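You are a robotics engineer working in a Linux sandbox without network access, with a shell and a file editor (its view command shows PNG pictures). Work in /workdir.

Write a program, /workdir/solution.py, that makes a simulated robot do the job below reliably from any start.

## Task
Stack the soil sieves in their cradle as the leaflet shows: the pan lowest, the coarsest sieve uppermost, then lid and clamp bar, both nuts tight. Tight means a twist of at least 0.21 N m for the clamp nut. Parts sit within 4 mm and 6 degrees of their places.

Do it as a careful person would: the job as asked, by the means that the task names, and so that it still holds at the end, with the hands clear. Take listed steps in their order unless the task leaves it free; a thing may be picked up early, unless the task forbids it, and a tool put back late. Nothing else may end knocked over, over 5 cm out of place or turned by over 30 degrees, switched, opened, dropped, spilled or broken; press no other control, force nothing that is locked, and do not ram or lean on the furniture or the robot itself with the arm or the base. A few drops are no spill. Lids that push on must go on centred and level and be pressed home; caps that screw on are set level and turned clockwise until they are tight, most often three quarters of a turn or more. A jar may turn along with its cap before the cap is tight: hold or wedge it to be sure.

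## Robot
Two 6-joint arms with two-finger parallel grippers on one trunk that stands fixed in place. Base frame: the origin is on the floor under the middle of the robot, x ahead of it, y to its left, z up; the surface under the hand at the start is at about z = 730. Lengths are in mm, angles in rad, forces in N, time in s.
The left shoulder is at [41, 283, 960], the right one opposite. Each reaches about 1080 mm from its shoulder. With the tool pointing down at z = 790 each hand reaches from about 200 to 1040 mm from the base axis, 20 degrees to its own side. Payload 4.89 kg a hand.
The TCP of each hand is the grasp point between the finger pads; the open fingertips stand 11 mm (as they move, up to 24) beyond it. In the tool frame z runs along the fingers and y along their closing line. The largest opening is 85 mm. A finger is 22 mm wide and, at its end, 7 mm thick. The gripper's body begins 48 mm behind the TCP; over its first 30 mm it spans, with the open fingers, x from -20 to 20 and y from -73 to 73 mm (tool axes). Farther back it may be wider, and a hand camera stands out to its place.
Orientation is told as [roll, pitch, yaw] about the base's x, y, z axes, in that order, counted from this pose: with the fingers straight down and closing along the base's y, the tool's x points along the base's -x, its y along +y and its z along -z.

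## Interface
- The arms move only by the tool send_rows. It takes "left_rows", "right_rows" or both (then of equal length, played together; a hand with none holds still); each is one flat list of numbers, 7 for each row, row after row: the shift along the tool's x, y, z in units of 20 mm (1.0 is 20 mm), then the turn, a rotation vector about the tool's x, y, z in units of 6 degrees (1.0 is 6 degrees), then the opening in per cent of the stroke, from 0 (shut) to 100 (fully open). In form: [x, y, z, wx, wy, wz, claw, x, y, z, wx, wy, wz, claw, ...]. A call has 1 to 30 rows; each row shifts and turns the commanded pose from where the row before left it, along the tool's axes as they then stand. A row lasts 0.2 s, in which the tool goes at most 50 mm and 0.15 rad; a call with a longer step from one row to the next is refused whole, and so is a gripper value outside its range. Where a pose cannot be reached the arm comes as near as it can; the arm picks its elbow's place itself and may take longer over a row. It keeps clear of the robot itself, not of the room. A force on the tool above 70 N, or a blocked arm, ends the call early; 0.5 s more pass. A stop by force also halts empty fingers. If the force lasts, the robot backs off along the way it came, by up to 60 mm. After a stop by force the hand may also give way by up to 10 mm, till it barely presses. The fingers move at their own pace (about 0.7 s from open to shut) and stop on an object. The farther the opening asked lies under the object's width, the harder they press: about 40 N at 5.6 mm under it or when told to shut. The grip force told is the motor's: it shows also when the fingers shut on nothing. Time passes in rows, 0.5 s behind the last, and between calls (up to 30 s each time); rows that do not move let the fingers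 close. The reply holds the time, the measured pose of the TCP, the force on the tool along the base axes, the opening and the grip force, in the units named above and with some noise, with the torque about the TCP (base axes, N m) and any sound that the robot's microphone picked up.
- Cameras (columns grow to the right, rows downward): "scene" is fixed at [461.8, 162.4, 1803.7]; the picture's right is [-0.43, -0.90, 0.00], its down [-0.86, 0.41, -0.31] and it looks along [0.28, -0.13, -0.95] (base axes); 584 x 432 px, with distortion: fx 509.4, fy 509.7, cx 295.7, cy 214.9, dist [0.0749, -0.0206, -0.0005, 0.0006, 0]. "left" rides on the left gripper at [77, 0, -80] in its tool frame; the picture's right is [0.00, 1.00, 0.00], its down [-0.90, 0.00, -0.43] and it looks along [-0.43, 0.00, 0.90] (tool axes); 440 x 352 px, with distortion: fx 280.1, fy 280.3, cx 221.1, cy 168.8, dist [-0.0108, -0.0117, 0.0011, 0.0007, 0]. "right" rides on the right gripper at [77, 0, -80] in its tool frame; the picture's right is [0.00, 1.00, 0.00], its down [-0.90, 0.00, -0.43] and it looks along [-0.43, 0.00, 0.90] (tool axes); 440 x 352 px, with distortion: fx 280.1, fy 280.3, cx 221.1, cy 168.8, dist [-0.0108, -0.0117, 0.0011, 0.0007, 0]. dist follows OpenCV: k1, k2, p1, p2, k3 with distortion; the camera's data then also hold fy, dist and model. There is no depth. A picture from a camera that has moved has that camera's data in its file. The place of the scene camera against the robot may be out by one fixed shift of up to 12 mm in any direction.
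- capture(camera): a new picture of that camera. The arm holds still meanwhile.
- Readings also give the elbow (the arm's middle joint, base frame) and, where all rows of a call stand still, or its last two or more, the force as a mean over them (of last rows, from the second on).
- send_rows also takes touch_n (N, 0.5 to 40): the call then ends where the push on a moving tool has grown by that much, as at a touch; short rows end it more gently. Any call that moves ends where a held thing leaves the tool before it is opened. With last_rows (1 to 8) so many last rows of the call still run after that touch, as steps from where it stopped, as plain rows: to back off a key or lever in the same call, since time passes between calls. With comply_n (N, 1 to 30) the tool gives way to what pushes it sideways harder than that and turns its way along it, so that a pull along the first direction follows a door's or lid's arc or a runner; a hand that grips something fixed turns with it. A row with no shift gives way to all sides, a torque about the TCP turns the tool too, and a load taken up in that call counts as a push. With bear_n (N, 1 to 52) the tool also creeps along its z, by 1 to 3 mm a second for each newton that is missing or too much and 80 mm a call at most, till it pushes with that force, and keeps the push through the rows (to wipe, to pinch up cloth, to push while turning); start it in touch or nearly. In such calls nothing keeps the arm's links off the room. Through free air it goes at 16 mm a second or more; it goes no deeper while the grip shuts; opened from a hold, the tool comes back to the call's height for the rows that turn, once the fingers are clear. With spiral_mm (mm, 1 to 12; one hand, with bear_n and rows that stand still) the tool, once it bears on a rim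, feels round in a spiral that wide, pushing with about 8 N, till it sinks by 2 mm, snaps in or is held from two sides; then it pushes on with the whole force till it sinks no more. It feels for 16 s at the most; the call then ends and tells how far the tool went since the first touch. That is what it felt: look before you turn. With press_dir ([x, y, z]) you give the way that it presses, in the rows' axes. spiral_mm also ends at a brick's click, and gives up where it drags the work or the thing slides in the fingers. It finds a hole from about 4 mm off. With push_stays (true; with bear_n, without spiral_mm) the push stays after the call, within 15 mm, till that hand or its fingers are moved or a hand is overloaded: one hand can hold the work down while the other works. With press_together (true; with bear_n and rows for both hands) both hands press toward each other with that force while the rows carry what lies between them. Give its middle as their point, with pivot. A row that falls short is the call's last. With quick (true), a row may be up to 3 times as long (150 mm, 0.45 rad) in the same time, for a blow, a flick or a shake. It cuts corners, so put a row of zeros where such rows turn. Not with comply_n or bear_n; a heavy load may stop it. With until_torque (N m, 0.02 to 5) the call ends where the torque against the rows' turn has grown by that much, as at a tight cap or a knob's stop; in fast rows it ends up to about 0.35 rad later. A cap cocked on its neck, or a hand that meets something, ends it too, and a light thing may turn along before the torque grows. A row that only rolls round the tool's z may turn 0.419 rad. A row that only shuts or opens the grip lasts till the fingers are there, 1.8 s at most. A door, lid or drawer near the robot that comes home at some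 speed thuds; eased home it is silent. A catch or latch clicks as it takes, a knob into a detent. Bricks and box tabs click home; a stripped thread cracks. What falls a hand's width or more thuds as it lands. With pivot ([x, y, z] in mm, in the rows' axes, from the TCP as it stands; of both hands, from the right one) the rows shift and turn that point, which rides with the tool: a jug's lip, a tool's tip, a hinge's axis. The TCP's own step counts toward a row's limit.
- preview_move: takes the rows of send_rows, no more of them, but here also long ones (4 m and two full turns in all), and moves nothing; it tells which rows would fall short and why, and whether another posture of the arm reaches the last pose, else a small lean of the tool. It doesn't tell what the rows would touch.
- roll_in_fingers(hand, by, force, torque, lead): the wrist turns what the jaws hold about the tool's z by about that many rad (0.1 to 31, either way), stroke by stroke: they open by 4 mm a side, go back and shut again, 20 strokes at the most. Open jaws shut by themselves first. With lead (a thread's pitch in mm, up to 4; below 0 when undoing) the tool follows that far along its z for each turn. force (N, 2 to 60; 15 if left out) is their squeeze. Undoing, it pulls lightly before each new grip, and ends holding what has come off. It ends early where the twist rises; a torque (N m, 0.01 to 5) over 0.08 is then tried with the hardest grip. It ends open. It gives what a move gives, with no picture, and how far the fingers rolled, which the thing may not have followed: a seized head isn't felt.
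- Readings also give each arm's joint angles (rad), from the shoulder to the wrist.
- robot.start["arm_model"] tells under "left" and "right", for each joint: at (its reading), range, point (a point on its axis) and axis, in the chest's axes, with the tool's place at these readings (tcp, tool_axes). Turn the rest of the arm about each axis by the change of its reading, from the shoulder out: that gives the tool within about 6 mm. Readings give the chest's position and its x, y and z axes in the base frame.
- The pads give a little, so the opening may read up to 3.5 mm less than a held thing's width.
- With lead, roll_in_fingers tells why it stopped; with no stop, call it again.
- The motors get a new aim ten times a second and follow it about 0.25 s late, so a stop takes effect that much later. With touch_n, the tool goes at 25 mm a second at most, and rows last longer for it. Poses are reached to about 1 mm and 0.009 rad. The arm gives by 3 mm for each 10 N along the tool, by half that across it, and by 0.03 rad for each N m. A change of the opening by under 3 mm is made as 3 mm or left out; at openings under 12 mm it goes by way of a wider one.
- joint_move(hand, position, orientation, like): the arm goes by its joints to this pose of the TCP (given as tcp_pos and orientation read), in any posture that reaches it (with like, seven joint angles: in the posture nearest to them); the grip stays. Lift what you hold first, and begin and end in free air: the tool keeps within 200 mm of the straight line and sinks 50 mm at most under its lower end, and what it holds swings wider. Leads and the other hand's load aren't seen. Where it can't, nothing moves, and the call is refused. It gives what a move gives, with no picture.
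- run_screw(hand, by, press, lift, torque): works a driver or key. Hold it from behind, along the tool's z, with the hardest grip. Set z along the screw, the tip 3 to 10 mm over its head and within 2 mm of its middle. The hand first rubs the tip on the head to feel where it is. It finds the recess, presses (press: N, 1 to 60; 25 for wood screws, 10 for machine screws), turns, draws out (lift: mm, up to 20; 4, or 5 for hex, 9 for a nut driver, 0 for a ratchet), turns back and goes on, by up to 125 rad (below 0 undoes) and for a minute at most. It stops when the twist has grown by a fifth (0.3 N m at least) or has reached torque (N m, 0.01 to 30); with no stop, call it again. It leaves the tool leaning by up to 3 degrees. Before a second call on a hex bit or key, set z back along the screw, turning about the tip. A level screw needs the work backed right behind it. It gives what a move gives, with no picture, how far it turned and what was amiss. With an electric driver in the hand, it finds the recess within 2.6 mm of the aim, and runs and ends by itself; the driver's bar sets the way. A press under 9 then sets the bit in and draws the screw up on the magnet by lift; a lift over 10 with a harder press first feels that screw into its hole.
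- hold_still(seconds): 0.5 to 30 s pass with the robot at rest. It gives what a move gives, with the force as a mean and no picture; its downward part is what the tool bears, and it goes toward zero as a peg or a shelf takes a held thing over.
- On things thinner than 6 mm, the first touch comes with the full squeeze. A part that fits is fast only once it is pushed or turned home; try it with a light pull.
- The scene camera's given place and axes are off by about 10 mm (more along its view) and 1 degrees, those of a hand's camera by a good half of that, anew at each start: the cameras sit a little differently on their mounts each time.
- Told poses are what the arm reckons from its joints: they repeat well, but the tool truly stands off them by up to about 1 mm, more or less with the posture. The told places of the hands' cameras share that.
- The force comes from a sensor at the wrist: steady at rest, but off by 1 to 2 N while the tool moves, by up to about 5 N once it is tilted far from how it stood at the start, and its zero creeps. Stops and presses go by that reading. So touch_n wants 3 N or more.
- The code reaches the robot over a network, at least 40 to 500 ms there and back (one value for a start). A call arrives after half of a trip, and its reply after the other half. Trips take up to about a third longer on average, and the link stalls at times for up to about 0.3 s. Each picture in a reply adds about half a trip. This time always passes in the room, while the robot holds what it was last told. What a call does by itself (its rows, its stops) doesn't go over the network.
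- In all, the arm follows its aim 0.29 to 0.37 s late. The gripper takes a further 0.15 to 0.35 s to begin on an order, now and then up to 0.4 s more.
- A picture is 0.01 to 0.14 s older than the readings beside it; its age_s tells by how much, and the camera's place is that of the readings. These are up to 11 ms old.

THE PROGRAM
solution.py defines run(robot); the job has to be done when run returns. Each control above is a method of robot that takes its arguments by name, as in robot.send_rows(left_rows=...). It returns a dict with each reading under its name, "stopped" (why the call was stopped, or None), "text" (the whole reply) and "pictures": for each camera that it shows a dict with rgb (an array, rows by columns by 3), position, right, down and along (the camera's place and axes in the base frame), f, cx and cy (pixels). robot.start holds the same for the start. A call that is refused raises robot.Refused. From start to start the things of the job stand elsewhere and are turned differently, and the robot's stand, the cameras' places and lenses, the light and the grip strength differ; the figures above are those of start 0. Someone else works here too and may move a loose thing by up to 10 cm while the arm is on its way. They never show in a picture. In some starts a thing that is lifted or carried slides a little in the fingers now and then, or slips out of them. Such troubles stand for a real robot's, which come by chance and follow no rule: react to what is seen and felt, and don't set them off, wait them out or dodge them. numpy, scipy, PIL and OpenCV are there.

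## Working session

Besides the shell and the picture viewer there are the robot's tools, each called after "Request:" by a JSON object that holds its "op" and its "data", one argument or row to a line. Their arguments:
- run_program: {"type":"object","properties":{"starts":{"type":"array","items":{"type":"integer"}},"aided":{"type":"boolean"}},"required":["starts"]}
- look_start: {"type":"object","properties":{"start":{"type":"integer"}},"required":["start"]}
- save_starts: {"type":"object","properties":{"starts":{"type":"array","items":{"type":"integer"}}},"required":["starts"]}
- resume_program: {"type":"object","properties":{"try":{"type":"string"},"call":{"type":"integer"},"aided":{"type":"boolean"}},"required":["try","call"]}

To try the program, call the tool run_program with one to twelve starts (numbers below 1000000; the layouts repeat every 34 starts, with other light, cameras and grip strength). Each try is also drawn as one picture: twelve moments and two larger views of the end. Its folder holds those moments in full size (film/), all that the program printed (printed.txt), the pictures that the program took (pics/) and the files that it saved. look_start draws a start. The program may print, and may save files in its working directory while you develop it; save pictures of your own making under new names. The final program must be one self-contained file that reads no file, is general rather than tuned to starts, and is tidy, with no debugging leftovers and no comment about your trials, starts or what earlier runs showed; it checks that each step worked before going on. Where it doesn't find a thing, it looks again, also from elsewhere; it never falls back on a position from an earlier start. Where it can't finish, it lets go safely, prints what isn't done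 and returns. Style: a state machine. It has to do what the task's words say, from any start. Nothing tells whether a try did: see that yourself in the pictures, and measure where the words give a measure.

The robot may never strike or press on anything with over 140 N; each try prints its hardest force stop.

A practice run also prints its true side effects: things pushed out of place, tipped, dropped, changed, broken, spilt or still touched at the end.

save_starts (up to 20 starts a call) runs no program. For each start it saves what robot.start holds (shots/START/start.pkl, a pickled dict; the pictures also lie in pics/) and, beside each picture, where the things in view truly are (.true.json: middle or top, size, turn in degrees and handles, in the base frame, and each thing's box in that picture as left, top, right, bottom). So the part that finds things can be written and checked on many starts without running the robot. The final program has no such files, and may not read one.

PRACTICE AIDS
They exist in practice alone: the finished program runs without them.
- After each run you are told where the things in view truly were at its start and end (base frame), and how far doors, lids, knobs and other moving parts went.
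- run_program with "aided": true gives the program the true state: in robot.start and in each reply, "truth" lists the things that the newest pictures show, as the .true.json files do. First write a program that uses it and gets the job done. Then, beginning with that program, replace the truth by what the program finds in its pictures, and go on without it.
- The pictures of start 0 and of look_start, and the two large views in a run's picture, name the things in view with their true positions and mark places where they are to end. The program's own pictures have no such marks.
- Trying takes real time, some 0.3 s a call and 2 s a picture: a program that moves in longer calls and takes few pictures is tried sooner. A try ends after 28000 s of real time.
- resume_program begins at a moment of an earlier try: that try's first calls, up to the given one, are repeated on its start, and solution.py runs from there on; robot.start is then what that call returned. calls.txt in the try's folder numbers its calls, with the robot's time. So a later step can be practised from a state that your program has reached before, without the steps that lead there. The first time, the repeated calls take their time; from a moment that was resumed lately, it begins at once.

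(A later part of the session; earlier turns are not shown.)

Request:
{"op": "run_program", "data": {
  "starts": [2040,2041,2042,2043,2044,2045,2046,2047,2048,2049,2050,2051]
}}

```text
start 2040: the program ran to its end; ended at 1481 s after 603 calls; force stops 0; side effects: none; picture: runs/033_start2040/film.png
truly, at the start (base frame, mm): sieve cradle middle [777.0, -43.0, 827.0], turned -81.0 degrees; sieve pan middle [847.0, 352.0, 749.0], turned -67.0 degrees; yellow soil sieve middle [706.0, -238.0, 752.0], turned -76.0 degrees; blue soil sieve middle [814.0, 190.0, 752.0], turned 5.0 degrees; red soil sieve middle [951.0, -406.0, 750.0], turned 134.0 degrees; green soil sieve middle [641.0, 376.0, 750.0], turned -49.0 degrees; orange soil sieve middle [820.0, -228.0, 752.0], turned -93.0 degrees; purple soil sieve middle [684.0, 250.0, 752.0], turned -91.0 degrees; sieve lid middle [725.0, -384.0, 752.0], turned 106.0 degrees; clamp bar middle [931.0, 270.0, 751.0], turned -94.0 degrees; clamp nut middle [945.0, -238.0, 746.0], turned 154.0 degrees; clamp nut middle [969.0, -324.0, 742.0], turned -122.0 degrees; sieve board middle [795.0, 282.0, 737.0], turned -94.0 degrees; clamp board middle [805.0, -288.0, 734.0], turned -85.0 degrees
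truly, at the end (base frame, mm): sieve cradle middle [777.0, -43.0, 827.0], turned -81.0 degrees; sieve pan middle [777.0, -43.0, 753.0], turned -99.0 degrees; yellow soil sieve middle [776.0, -43.0, 772.0], turned -30.0 degrees; blue soil sieve middle [777.0, -43.0, 794.0], turned -26.0 degrees; red soil sieve middle [777.0, -43.0, 816.0], turned -163.0 degrees; green soil sieve middle [777.0, -43.0, 837.0], turned -95.0 degrees; orange soil sieve middle [777.0, -43.0, 859.0], turned -45.0 degrees; purple soil sieve middle [777.0, -43.0, 881.0], turned -132.0 degrees; sieve lid middle [777.0, -43.0, 904.0], turned 159.0 degrees; clamp bar middle [777.0, -43.0, 906.0], turned 99.0 degrees; clamp nut middle [787.0, -108.0, 920.0], turned -64.0 degrees; clamp nut middle [767.0, 22.0, 920.0], turned -27.0 degrees; sieve board middle [795.0, 282.0, 737.0], turned -94.0 degrees; clamp board middle [805.0, -287.0, 734.0], turned -85.0 degrees
#603 done: the sieves are stacked and clamped

start 2041: the program ran to its end; ended at 1696 s after 674 calls; force stops 0; side effects: none; picture: runs/033_start2041/film.png
truly, at the start (base frame, mm): sieve cradle middle [860.0, -37.0, 827.0], turned 51.0 degrees; sieve pan middle [838.0, 368.0, 748.0], turned -110.0 degrees; yellow soil sieve middle [678.0, -309.0, 752.0], turned -163.0 degrees; blue soil sieve middle [810.0, 132.0, 752.0], turned -95.0 degrees; red soil sieve middle [850.0, -426.0, 752.0], turned 137.0 degrees; green soil sieve middle [679.0, 278.0, 752.0], turned -147.0 degrees; orange soil sieve middle [829.0, -274.0, 752.0], turned -103.0 degrees; purple soil sieve middle [698.0, 137.0, 752.0], turned 68.0 degrees; sieve lid middle [665.0, -431.0, 752.0], turned -45.0 degrees; clamp bar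 middle [911.0, 179.0, 750.0], turned -79.0 degrees; clamp nut middle [967.0, -316.0, 741.0], turned 13.0 degrees; clamp nut middle [951.0, -232.0, 746.0], turned -73.0 degrees; clamp board middle [804.0, -330.0, 734.0], turned -95.0 degrees; sieve board middle [807.0, 244.0, 737.0], turned -94.0 degrees
truly, at the end (base frame, mm): sieve cradle middle [775.0, -57.0, 827.0], turned 29.0 degrees; sieve pan middle [775.0, -57.0, 753.0], turned -145.0 degrees; yellow soil sieve middle [775.0, -57.0, 772.0], turned -179.0 degrees; blue soil sieve middle [775.0, -57.0, 794.0], turned -100.0 degrees; red soil sieve middle [775.0, -57.0, 816.0], turned 136.0 degrees; green soil sieve middle [775.0, -57.0, 837.0], turned -168.0 degrees; orange soil sieve middle [775.0, -57.0, 859.0], turned -113.0 degrees; purple soil sieve middle [774.0, -57.0, 881.0], turned 72.0 degrees; sieve lid middle [774.0, -56.0, 904.0], turned -10.0 degrees; clamp bar middle [775.0, -56.0, 906.0], turned 29.0 degrees; clamp nut middle [833.0, -25.0, 920.0], turned 47.0 degrees; clamp nut middle [718.0, -89.0, 920.0], turned 71.0 degrees; clamp board middle [804.0, -330.0, 734.0], turned -95.0 degrees
#674 done: the sieves are stacked and clamped

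start 2042: the program ran to its end; ended at 1521 s after 666 calls; force stops 0; side effects: none; picture: runs/033_start2042/film.png
truly, at the start (base frame, mm): sieve cradle middle [822.0, 55.0, 827.0], turned -171.0 degrees; sieve pan middle [939.0, 457.0, 749.0], turned -107.0 degrees; yellow soil sieve middle [689.0, -151.0, 750.0], turned 0.0 degrees; blue soil sieve middle [873.0, 283.0, 752.0], turned 17.0 degrees; red soil sieve middle [982.0, -382.0, 750.0], turned 118.0 degrees; green soil sieve middle [833.0, 467.0, 752.0], turned -175.0 degrees; orange soil sieve middle [873.0, -229.0, 752.0], turned -98.0 degrees; purple soil sieve middle [691.0, 239.0, 750.0], turned 81.0 degrees; sieve lid middle [724.0, -312.0, 752.0], turned -80.0 degrees; clamp bar middle [981.0, 252.0, 746.0], turned -100.0 degrees; clamp nut middle [899.0, -119.0, 742.0], turned 141.0 degrees; clamp nut middle [877.0, -337.0, 746.0], turned -40.0 degrees; sieve board middle [850.0, 350.0, 737.0], turned -90.0 degrees; clamp board middle [850.0, -250.0, 734.0], turned -90.0 degrees
truly, at the end (base frame, mm): sieve cradle middle [743.0, -25.0, 827.0], turned -144.0 degrees; sieve pan middle [744.0, -25.0, 753.0], turned -138.0 degrees; yellow soil sieve middle [743.0, -25.0, 772.0], turned -42.0 degrees; blue soil sieve middle [743.0, -25.0, 794.0], turned 3.0 degrees; red soil sieve middle [743.0, -25.0, 816.0], turned 123.0 degrees; green soil sieve middle [743.0, -25.0, 837.0], turned 156.0 degrees; orange soil sieve middle [743.0, -25.0, 859.0], turned -107.0 degrees; purple soil sieve middle [743.0, -25.0, 881.0], turned 76.0 degrees; sieve lid middle [743.0, -25.0, 904.0], turned -59.0 degrees; clamp bar middle [743.0, -26.0, 906.0], turned -144.0 degrees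; clamp nut middle [796.0, 14.0, 920.0], turned -85.0 degrees; clamp nut middle [690.0, -64.0, 920.0], turned 31.0 degrees; sieve board middle [850.0, 350.0, 737.0], turned -90.0 degrees
#666 done: the sieves are stacked and clamped

start 2043: the program ran to its end; ended at 1610 s after 587 calls; force stops 0; side effects: none; picture: runs/033_start2043/film.png
truly, at the start (base frame, mm): sieve cradle middle [763.0, -48.0, 827.0], turned 139.0 degrees; sieve pan middle [820.0, 274.0, 749.0], turned -94.0 degrees; yellow soil sieve middle [723.0, -240.0, 751.0], turned 147.0 degrees; blue soil sieve middle [811.0, 159.0, 752.0], turned -108.0 degrees; red soil sieve middle [908.0, -477.0, 752.0], turned 92.0 degrees; green soil sieve middle [675.0, 331.0, 752.0], turned -125.0 degrees; orange soil sieve middle [929.0, -232.0, 750.0], turned 95.0 degrees; purple soil sieve middle [683.0, 155.0, 752.0], turned -75.0 degrees; sieve lid middle [688.0, -429.0, 752.0], turned 94.0 degrees; clamp bar middle [913.0, 302.0, 747.0], turned -86.0 degrees; clamp nut middle [911.0, -360.0, 746.0], turned -75.0 degrees; clamp nut middle [830.0, -322.0, 746.0], turned -93.0 degrees; sieve board middle [795.0, 218.0, 737.0], turned -94.0 degrees; clamp board middle [814.0, -364.0, 734.0], turned -89.0 degrees
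truly, at the end (base frame, mm): sieve cradle middle [763.0, -48.0, 827.0], turned 139.0 degrees; sieve pan middle [763.0, -48.0, 753.0], turned -96.0 degrees; yellow soil sieve middle [763.0, -48.0, 772.0], turned 139.0 degrees; blue soil sieve middle [763.0, -48.0, 794.0], turned -94.0 degrees; red soil sieve middle [763.0, -48.0, 816.0], turned 116.0 degrees; green soil sieve middle [763.0, -48.0, 837.0], turned -125.0 degrees; orange soil sieve middle [763.0, -48.0, 859.0], turned 105.0 degrees; purple soil sieve middle [763.0, -48.0, 881.0], turned -86.0 degrees; sieve lid middle [763.0, -48.0, 904.0], turned 114.0 degrees; clamp bar middle [764.0, -48.0, 906.0], turned -41.0 degrees; clamp nut middle [713.0, -5.0, 920.0], turned -4.0 degrees; clamp nut middle [813.0, -91.0, 920.0], turned 28.0 degrees; clamp board middle [814.0, -364.0, 734.0], turned -89.0 degrees
#587 done: the sieves are stacked and clamped

start 2044: the program ran to its end; ended at 1583 s after 724 calls; force stops 0; side effects: none; picture: runs/033_start2044/film.png
truly, at the start (base frame, mm): sieve cradle middle [874.0, -2.0, 827.0], turned -5.0 degrees; sieve pan middle [820.0, 323.0, 749.0], turned -92.0 degrees; yellow soil sieve middle [704.0, -206.0, 752.0], turned -25.0 degrees; blue soil sieve middle [817.0, 207.0, 752.0], turned -106.0 degrees; red soil sieve middle [845.0, -389.0, 752.0], turned -170.0 degrees; green soil sieve middle [656.0, 348.0, 752.0], turned 108.0 degrees; orange soil sieve middle [828.0, -224.0, 752.0], turned -95.0 degrees; purple soil sieve middle [654.0, 207.0, 752.0], turned 154.0 degrees; sieve lid middle [720.0, -373.0, 752.0], turned -131.0 degrees; clamp bar middle [938.0, 363.0, 746.0], turned -106.0 degrees; clamp nut middle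 [906.0, -176.0, 746.0], turned 118.0 degrees; clamp nut middle [925.0, -233.0, 746.0], turned -119.0 degrees; sieve board middle [798.0, 265.0, 737.0], turned -92.0 degrees; clamp board middle [811.0, -283.0, 734.0], turned -87.0 degrees
truly, at the end (base frame, mm): sieve cradle middle [788.0, -21.0, 827.0], turned -28.0 degrees; sieve pan middle [788.0, -22.0, 753.0], turned -80.0 degrees; yellow soil sieve middle [788.0, -22.0, 772.0], turned -8.0 degrees; blue soil sieve middle [788.0, -22.0, 794.0], turned -88.0 degrees; red soil sieve middle [788.0, -23.0, 816.0], turned -139.0 degrees; green soil sieve middle [789.0, -22.0, 837.0], turned 119.0 degrees; orange soil sieve middle [789.0, -22.0, 859.0], turned -79.0 degrees; purple soil sieve middle [789.0, -22.0, 881.0], turned 131.0 degrees; sieve lid middle [789.0, -22.0, 904.0], turned -99.0 degrees; clamp bar middle [788.0, -22.0, 906.0], turned 152.0 degrees; clamp nut middle [730.0, 10.0, 920.0], turned -81.0 degrees; clamp nut middle [846.0, -52.0, 920.0], turned 12.0 degrees; clamp board middle [811.0, -283.0, 734.0], turned -87.0 degrees; sieve board middle [798.0, 265.0, 737.0], turned -92.0 degrees
#724 done: the sieves are stacked and clamped

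start 2045: the program ran to its end; ended at 1686 s after 709 calls; force stops 0; side effects: none; picture: runs/033_start2045/film.png
truly, at the start (base frame, mm): sieve cradle middle [780.0, 39.0, 827.0], turned -114.0 degrees; sieve pan middle [813.0, 370.0, 749.0], turned -87.0 degrees; yellow soil sieve middle [709.0, -200.0, 752.0], turned -41.0 degrees; blue soil sieve middle [863.0, 232.0, 752.0], turned 123.0 degrees; red soil sieve middle [918.0, -429.0, 750.0], turned -76.0 degrees; green soil sieve middle [700.0, 391.0, 752.0], turned 95.0 degrees; orange soil sieve middle [838.0, -170.0, 750.0], turned 127.0 degrees; purple soil sieve middle [703.0, 249.0, 752.0], turned -90.0 degrees; sieve lid middle [688.0, -396.0, 752.0], turned 31.0 degrees; clamp bar middle [951.0, 412.0, 743.0], turned 167.0 degrees; clamp nut middle [859.0, -281.0, 746.0], turned -91.0 degrees; clamp nut middle [809.0, -353.0, 746.0], turned 135.0 degrees; sieve board middle [796.0, 311.0, 737.0], turned -87.0 degrees; clamp board middle [800.0, -300.0, 734.0], turned -90.0 degrees
truly, at the end (base frame, mm): sieve cradle middle [757.0, 13.0, 827.0], turned -105.0 degrees; sieve pan middle [757.0, 13.0, 753.0], turned -143.0 degrees; yellow soil sieve middle [757.0, 13.0, 772.0], turned -17.0 degrees; blue soil sieve middle [757.0, 13.0, 794.0], turned 67.0 degrees; red soil sieve middle [757.0, 13.0, 816.0], turned -32.0 degrees; green soil sieve middle [757.0, 13.0, 837.0], turned 25.0 degrees; orange soil sieve middle [757.0, 13.0, 859.0], turned 136.0 degrees; purple soil sieve middle [757.0, 13.0, 881.0], turned 108.0 degrees; sieve lid middle [757.0, 13.0, 904.0], turned 75.0 degrees; clamp bar middle [757.0, 14.0, 906.0], turned 75.0 degrees; clamp nut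 middle [740.0, -50.0, 920.0], turned 62.0 degrees; clamp nut middle [775.0, 77.0, 920.0], turned -98.0 degrees; sieve board middle [796.0, 311.0, 737.0], turned -87.0 degrees; clamp board middle [800.0, -300.0, 734.0], turned -90.0 degrees
#363 CARRY: stopped in row 9 (left hand): the held thing left the tool
#394 CARRY: stopped in row 15 (left hand): the held thing left the tool
#709 done: the sieves are stacked and clamped

start 2046: the program ran to its end; ended at 1572 s after 626 calls; force stops 0; side effects: none; picture: runs/033_start2046/film.png
truly, at the start (base frame, mm): sieve cradle middle [877.0, -58.0, 827.0], turned -125.0 degrees; sieve pan middle [805.0, 370.0, 749.0], turned -83.0 degrees; yellow soil sieve middle [643.0, -218.0, 751.0], turned 130.0 degrees; blue soil sieve middle [833.0, 266.0, 752.0], turned -2.0 degrees; red soil sieve middle [843.0, -426.0, 751.0], turned 127.0 degrees; green soil sieve middle [687.0, 379.0, 752.0], turned 129.0 degrees; orange soil sieve middle [820.0, -242.0, 752.0], turned -98.0 degrees; purple soil sieve middle [671.0, 178.0, 752.0], turned -164.0 degrees; sieve lid middle [694.0, -397.0, 752.0], turned 50.0 degrees; clamp bar middle [909.0, 385.0, 750.0], turned 104.0 degrees; clamp nut middle [961.0, -204.0, 741.0], turned -72.0 degrees; clamp nut middle [933.0, -396.0, 746.0], turned -155.0 degrees; clamp board middle [800.0, -300.0, 734.0], turned -90.0 degrees; sieve board middle [792.0, 310.0, 737.0], turned -83.0 degrees
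truly, at the end (base frame, mm): sieve cradle middle [781.0, -56.0, 827.0], turned -161.0 degrees; sieve pan middle [780.0, -55.0, 753.0], turned -94.0 degrees; yellow soil sieve middle [780.0, -56.0, 772.0], turned 105.0 degrees; blue soil sieve middle [780.0, -56.0, 794.0], turned -28.0 degrees; red soil sieve middle [781.0, -56.0, 816.0], turned 122.0 degrees; green soil sieve middle [781.0, -56.0, 837.0], turned 88.0 degrees; orange soil sieve middle [780.0, -56.0, 859.0], turned -119.0 degrees; purple soil sieve middle [780.0, -56.0, 881.0], turned -169.0 degrees; sieve lid middle [781.0, -56.0, 904.0], turned 85.0 degrees; clamp bar middle [780.0, -56.0, 906.0], turned -161.0 degrees; clamp nut middle [718.0, -78.0, 920.0], turned 91.0 degrees; clamp nut middle [843.0, -34.0, 920.0], turned -33.0 degrees; sieve board middle [792.0, 310.0, 737.0], turned -83.0 degrees; clamp board middle [800.0, -300.0, 734.0], turned -90.0 degrees
#626 done: the sieves are stacked and clamped

start 2047: the program ran to its end; ended at 1639 s after 736 calls; force stops 0; side effects: none; picture: runs/033_start2047/film.png
truly, at the start (base frame, mm): sieve cradle middle [874.0, 6.0, 827.0], turned 25.0 degrees; sieve pan middle [826.0, 308.0, 749.0], turned -85.0 degrees; yellow soil sieve middle [691.0, -219.0, 750.0], turned -53.0 degrees; blue soil sieve middle [836.0, 192.0, 752.0], turned -99.0 degrees; red soil sieve middle [820.0, -408.0, 752.0], turned -85.0 degrees; green soil sieve middle [683.0, 335.0, 752.0], turned 167.0 degrees; orange soil sieve middle [826.0, -253.0, 752.0], turned -147.0 degrees; purple soil sieve middle [673.0, 131.0, 752.0], turned 143.0 degrees; sieve lid middle [642.0, -479.0, 751.0], turned 31.0 degrees; clamp bar middle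 [931.0, 258.0, 751.0], turned -85.0 degrees; clamp nut middle [941.0, -245.0, 746.0], turned -112.0 degrees; clamp nut middle [725.0, -317.0, 746.0], turned -180.0 degrees; clamp board middle [800.0, -350.0, 734.0], turned -90.0 degrees; sieve board middle [811.0, 248.0, 737.0], turned -85.0 degrees
truly, at the end (base frame, mm): sieve cradle middle [759.0, -22.0, 827.0], turned 15.0 degrees; sieve pan middle [759.0, -22.0, 753.0], turned -115.0 degrees; yellow soil sieve middle [759.0, -22.0, 772.0], turned -14.0 degrees; blue soil sieve middle [759.0, -23.0, 794.0], turned -130.0 degrees; red soil sieve middle [759.0, -23.0, 816.0], turned -15.0 degrees; green soil sieve middle [758.0, -22.0, 837.0], turned 137.0 degrees; orange soil sieve middle [758.0, -23.0, 859.0], turned -92.0 degrees; purple soil sieve middle [758.0, -22.0, 881.0], turned 133.0 degrees; sieve lid middle [759.0, -22.0, 904.0], turned 80.0 degrees; clamp bar middle [758.0, -22.0, 906.0], turned 15.0 degrees; clamp nut middle [695.0, -39.0, 920.0], turned 32.0 degrees; clamp nut middle [823.0, -6.0, 920.0], turned -76.0 degrees; clamp board middle [800.0, -350.0, 734.0], turned -90.0 degrees
#736 done: the sieves are stacked and clamped

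start 2048: the program ran to its end; ended at 1901 s after 762 calls; force stops 0; side effects: none; picture: runs/033_start2048/film.png
truly, at the start (base frame, mm): sieve cradle middle [801.0, -93.0, 827.0], turned -120.0 degrees; sieve pan middle [860.0, 275.0, 749.0], turned -89.0 degrees; yellow soil sieve middle [725.0, -293.0, 751.0], turned -30.0 degrees; blue soil sieve middle [858.0, 136.0, 752.0], turned -15.0 degrees; red soil sieve middle [889.0, -472.0, 752.0], turned -84.0 degrees; green soil sieve middle [724.0, 330.0, 752.0], turned 34.0 degrees; orange soil sieve middle [884.0, -330.0, 752.0], turned -51.0 degrees; purple soil sieve middle [736.0, 102.0, 752.0], turned 146.0 degrees; sieve lid middle [779.0, -529.0, 752.0], turned 36.0 degrees; clamp bar middle [996.0, 316.0, 743.0], turned 161.0 degrees; clamp nut middle [1003.0, -369.0, 746.0], turned -22.0 degrees; clamp nut middle [972.0, -526.0, 746.0], turned -36.0 degrees; sieve board middle [840.0, 217.0, 737.0], turned -89.0 degrees; clamp board middle [868.0, -415.0, 734.0], turned -89.0 degrees
truly, at the end (base frame, mm): sieve cradle middle [785.0, -53.0, 827.0], turned -99.0 degrees; sieve pan middle [785.0, -53.0, 753.0], turned -141.0 degrees; yellow soil sieve middle [785.0, -53.0, 772.0], turned 2.0 degrees; blue soil sieve middle [784.0, -54.0, 794.0], turned -47.0 degrees; red soil sieve middle [784.0, -53.0, 816.0], turned -41.0 degrees; green soil sieve middle [784.0, -53.0, 837.0], turned -14.0 degrees; orange soil sieve middle [785.0, -53.0, 859.0], turned -19.0 degrees; purple soil sieve middle [785.0, -53.0, 881.0], turned 103.0 degrees; sieve lid middle [784.0, -53.0, 904.0], turned 87.0 degrees; clamp bar middle [784.0, -53.0, 906.0], turned 82.0 degrees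; clamp nut middle [795.0, 12.0, 920.0], turned 149.0 degrees; clamp nut middle [775.0, -118.0, 920.0], turned -5.0 degrees; clamp board middle [868.0, -415.0, 734.0], turned -89.0 degrees
#762 done: the sieves are stacked and clamped

start 2049: the program ran to its end; ended at 1603 s after 701 calls; force stops 0; side effects: none; picture: runs/033_start2049/film.png
truly, at the start (base frame, mm): sieve cradle middle [869.0, 48.0, 827.0], turned 145.0 degrees; sieve pan middle [838.0, 397.0, 749.0], turned -91.0 degrees; yellow soil sieve middle [697.0, -136.0, 752.0], turned -159.0 degrees; blue soil sieve middle [832.0, 241.0, 752.0], turned 64.0 degrees; red soil sieve middle [766.0, -351.0, 752.0], turned -96.0 degrees; green soil sieve middle [690.0, 400.0, 752.0], turned -134.0 degrees; orange soil sieve middle [858.0, -160.0, 752.0], turned 51.0 degrees; purple soil sieve middle [657.0, 242.0, 750.0], turned -26.0 degrees; sieve lid middle [656.0, -318.0, 752.0], turned -171.0 degrees; clamp bar middle [934.0, 442.0, 746.0], turned 87.0 degrees; clamp nut middle [845.0, -329.0, 746.0], turned 154.0 degrees; clamp nut middle [960.0, -350.0, 739.0], turned -110.0 degrees; sieve board middle [817.0, 339.0, 737.0], turned -91.0 degrees; clamp board middle [800.0, -250.0, 734.0], turned -90.0 degrees
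truly, at the end (base frame, mm): sieve cradle middle [750.0, 9.0, 827.0], turned -175.0 degrees; sieve pan middle [750.0, 9.0, 753.0], turned -141.0 degrees; yellow soil sieve middle [749.0, 10.0, 772.0], turned -129.0 degrees; blue soil sieve middle [749.0, 9.0, 794.0], turned 20.0 degrees; red soil sieve middle [750.0, 10.0, 816.0], turned -56.0 degrees; green soil sieve middle [749.0, 10.0, 837.0], turned 177.0 degrees; orange soil sieve middle [750.0, 10.0, 859.0], turned 81.0 degrees; purple soil sieve middle [750.0, 9.0, 881.0], turned -45.0 degrees; sieve lid middle [750.0, 9.0, 904.0], turned -151.0 degrees; clamp bar middle [750.0, 9.0, 906.0], turned 5.0 degrees; clamp nut middle [684.0, 4.0, 920.0], turned -63.0 degrees; clamp nut middle [816.0, 15.0, 920.0], turned -74.0 degrees; sieve board middle [817.0, 339.0, 737.0], turned -91.0 degrees
#701 done: the sieves are stacked and clamped

start 2050: the program ran to its end; ended at 1418 s after 588 calls; force stops 0; side effects: none; picture: runs/033_start2050/film.png
truly, at the start (base frame, mm): sieve cradle middle [742.0, -82.0, 827.0], turned -142.0 degrees; sieve pan middle [844.0, 306.0, 749.0], turned 158.0 degrees; yellow soil sieve middle [953.0, -407.0, 752.0], turned 122.0 degrees; blue soil sieve middle [837.0, 122.0, 752.0], turned 83.0 degrees; red soil sieve middle [824.0, -435.0, 752.0], turned -90.0 degrees; green soil sieve middle [733.0, 302.0, 752.0], turned 176.0 degrees; orange soil sieve middle [798.0, -302.0, 752.0], turned 167.0 degrees; purple soil sieve middle [690.0, 144.0, 752.0], turned 91.0 degrees; sieve lid middle [668.0, -364.0, 752.0], turned -79.0 degrees; clamp bar middle [923.0, 229.0, 751.0], turned -96.0 degrees; clamp nut middle [952.0, -295.0, 746.0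], turned 123.0 degrees; clamp nut middle [907.0, -522.0, 738.0], turned 8.0 degrees; clamp board middle [809.0, -375.0, 734.0], turned -95.0 degrees; sieve board middle [804.0, 241.0, 737.0], turned -96.0 degrees
truly, at the end (base frame, mm): sieve cradle middle [742.0, -82.0, 827.0], turned -142.0 degrees; sieve pan middle [742.0, -82.0, 753.0], turned 147.0 degrees; yellow soil sieve middle [741.0, -82.0, 772.0], turned 116.0 degrees; blue soil sieve middle [741.0, -82.0, 794.0], turned 87.0 degrees; red soil sieve middle [741.0, -82.0, 816.0], turned -81.0 degrees; green soil sieve middle [741.0, -82.0, 837.0], turned 164.0 degrees; orange soil sieve middle [741.0, -82.0, 859.0], turned 166.0 degrees; purple soil sieve middle [742.0, -82.0, 881.0], turned 104.0 degrees; sieve lid middle [742.0, -82.0, 904.0], turned -61.0 degrees; clamp bar middle [742.0, -82.0, 906.0], turned -142.0 degrees; clamp nut middle [794.0, -41.0, 920.0], turned -73.0 degrees; clamp nut middle [690.0, -123.0, 920.0], turned 121.0 degrees; clamp board middle [809.0, -376.0, 734.0], turned -95.0 degrees
#588 done: the sieves are stacked and clamped

start 2051: the program ran to its end; ended at 1791 s after 623 calls; force stops 0; side effects: none; picture: runs/033_start2051/film.png
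truly, at the start (base frame, mm): sieve cradle middle [833.0, -50.0, 827.0], turned -97.0 degrees; sieve pan middle [838.0, 371.0, 749.0], turned -95.0 degrees; yellow soil sieve middle [701.0, -246.0, 752.0], turned -75.0 degrees; blue soil sieve middle [829.0, 256.0, 752.0], turned -109.0 degrees; red soil sieve middle [944.0, -420.0, 751.0], turned 98.0 degrees; green soil sieve middle [677.0, 418.0, 752.0], turned 60.0 degrees; orange soil sieve middle [819.0, -231.0, 752.0], turned -119.0 degrees; purple soil sieve middle [694.0, 229.0, 752.0], turned -150.0 degrees; sieve lid middle [664.0, -406.0, 752.0], turned -5.0 degrees; clamp bar middle [926.0, 184.0, 744.0], turned -107.0 degrees; clamp nut middle [951.0, -269.0, 746.0], turned 45.0 degrees; clamp nut middle [924.0, -195.0, 746.0], turned 96.0 degrees; clamp board middle [809.0, -312.0, 734.0], turned -83.0 degrees; sieve board middle [814.0, 315.0, 737.0], turned -95.0 degrees
truly, at the end (base frame, mm): sieve cradle middle [804.0, -19.0, 827.0], turned -79.0 degrees; sieve pan middle [804.0, -19.0, 753.0], turned -123.0 degrees; yellow soil sieve middle [803.0, -19.0, 772.0], turned -25.0 degrees; blue soil sieve middle [804.0, -19.0, 794.0], turned -137.0 degrees; red soil sieve middle [803.0, -19.0, 816.0], turned 169.0 degrees; green soil sieve middle [804.0, -19.0, 837.0], turned 17.0 degrees; orange soil sieve middle [803.0, -19.0, 859.0], turned -68.0 degrees; purple soil sieve middle [803.0, -19.0, 881.0], turned 172.0 degrees; sieve lid middle [803.0, -19.0, 904.0], turned 70.0 degrees; clamp bar middle [803.0, -19.0, 906.0], turned 101.0 degrees; clamp nut middle [791.0, 46.0, 920.0], turned 179.0 degrees; clamp nut middle [817.0, -84.0, 920.0], turned -109.0 degrees; clamp board middle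 [809.0, -312.0, 734.0], turned -83.0 degrees; sieve board middle [814.0, 315.0, 737.0], turned -95.0 degrees
#623 done: the sieves are stacked and clamped
```

```bash
cd /workdir && ls src && diff -r src tmp/src_033 && ls runs | tail -14 && for r in runs/033_*; do echo "== $r"; grep -E "NO \[|None|none|SET_ASIDE|UPTURNED|False|-> SEARCH|RAKE|RECOVER|-> SURVEY" $r/log.txt | cut -c1-150 | head -12; done; python3 tmp/c25.py 033 | tail -16
```

```text
10_geometry.py
20_shapes.py
30_vision.py
40_finding.py
50_arm.py
60_planning.py
70_job.py
90_dev.py
031_start1041
032_start1041
033_start2040
033_start2041
033_start2042
033_start2043
033_start2044
033_start2045
033_start2046
033_start2047
033_start2048
033_start2049
033_start2050
033_start2051
== runs/033_start2040
      seen lid: NO [342, 345, 349]
#345 t638 c1 r grasp -> SEARCH 
== runs/033_start2041
== runs/033_start2042
#427 t765 c3 l grasp -> SET_ASIDE held [ -0.3  -0.3 -25.6] t0.1 y-0 m0.71 w34.7
== runs/033_start2043
== runs/033_start2044
      seen yellow sieve: NO [208, 211, 215]
#211 t351 c2 r grasp -> SEARCH 
== runs/033_start2045
#363 t684 c0 l recover -> SEARCH 
#394 t745 c0 l recover -> SEARCH 
== runs/033_start2046
== runs/033_start2047
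== runs/033_start2048
      seen pan: NO [219, 222, 226]
#222 t427 c1 l grasp -> SEARCH 
== runs/033_start2049
      seen bar: NO [431, 434, 438]
#434 t780 c2 l grasp -> SEARCH 
#454 t828 c3 l grasp -> SET_ASIDE held [ -0.2   0.1 -28.2] t0.1 y-0 m0.72 w34.8
== runs/033_start2050
== runs/033_start2051
033_start2047 miss 0 [0.14 0.28 0.2  0.63 0.51 0.36 0.41 0.2 ] bar [-0.6  0.1]
033_start2048 miss 0 [0.54 0.32 0.32 1.41 0.94 0.82 0.5  0.58] bar [-0.3 -1. ]
033_start2049 miss 0 [0.1  0.76 1.53 0.1  0.98 1.3  0.7  0.32] bar [-0.5  0. ]
033_start2050 miss 0 [0.78 0.51 1.22 0.78 0.64 1.17 0.14 0.45] bar [-0.2 -0.7]
033_start2051 miss 0 [0.22 0.81 0.51 0.76 0.1  1.12 0.76 0.5 ] bar [-0.5  0.3]
mean step [[ 0.1  -0.52  0.02  0.07 -0.13 -0.11  0.21  0.28]
 [-0.1  -0.01  0.1  -0.31  0.38 -0.23  0.1   0.13]] 
sd [[0.35 0.48 0.51 0.67 0.48 0.41 0.59 0.66]
 [0.37 0.39 0.52 0.67 0.62 0.36 0.47 0.35]] 
max [1.06 1.24 1.22 1.7  1.51 1.14 1.32 1.12]
mean shift [[-0.1  -0.58 -0.41 -0.52 -0.32 -0.46 -0.43 -0.63]
 [ 0.33  0.07  0.18 -0.06  0.18 -0.03  0.1  -0.  ]] 
sd [[0.47 0.26 0.21 0.23 0.34 0.27 0.19 0.21]
 [0.39 0.3  0.18 0.36 0.29 0.22 0.17 0.19]]
slope [0.64 0.21] 0.29861724747718726
slope [ 0.45 -0.03] 0.22033532200246495
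```

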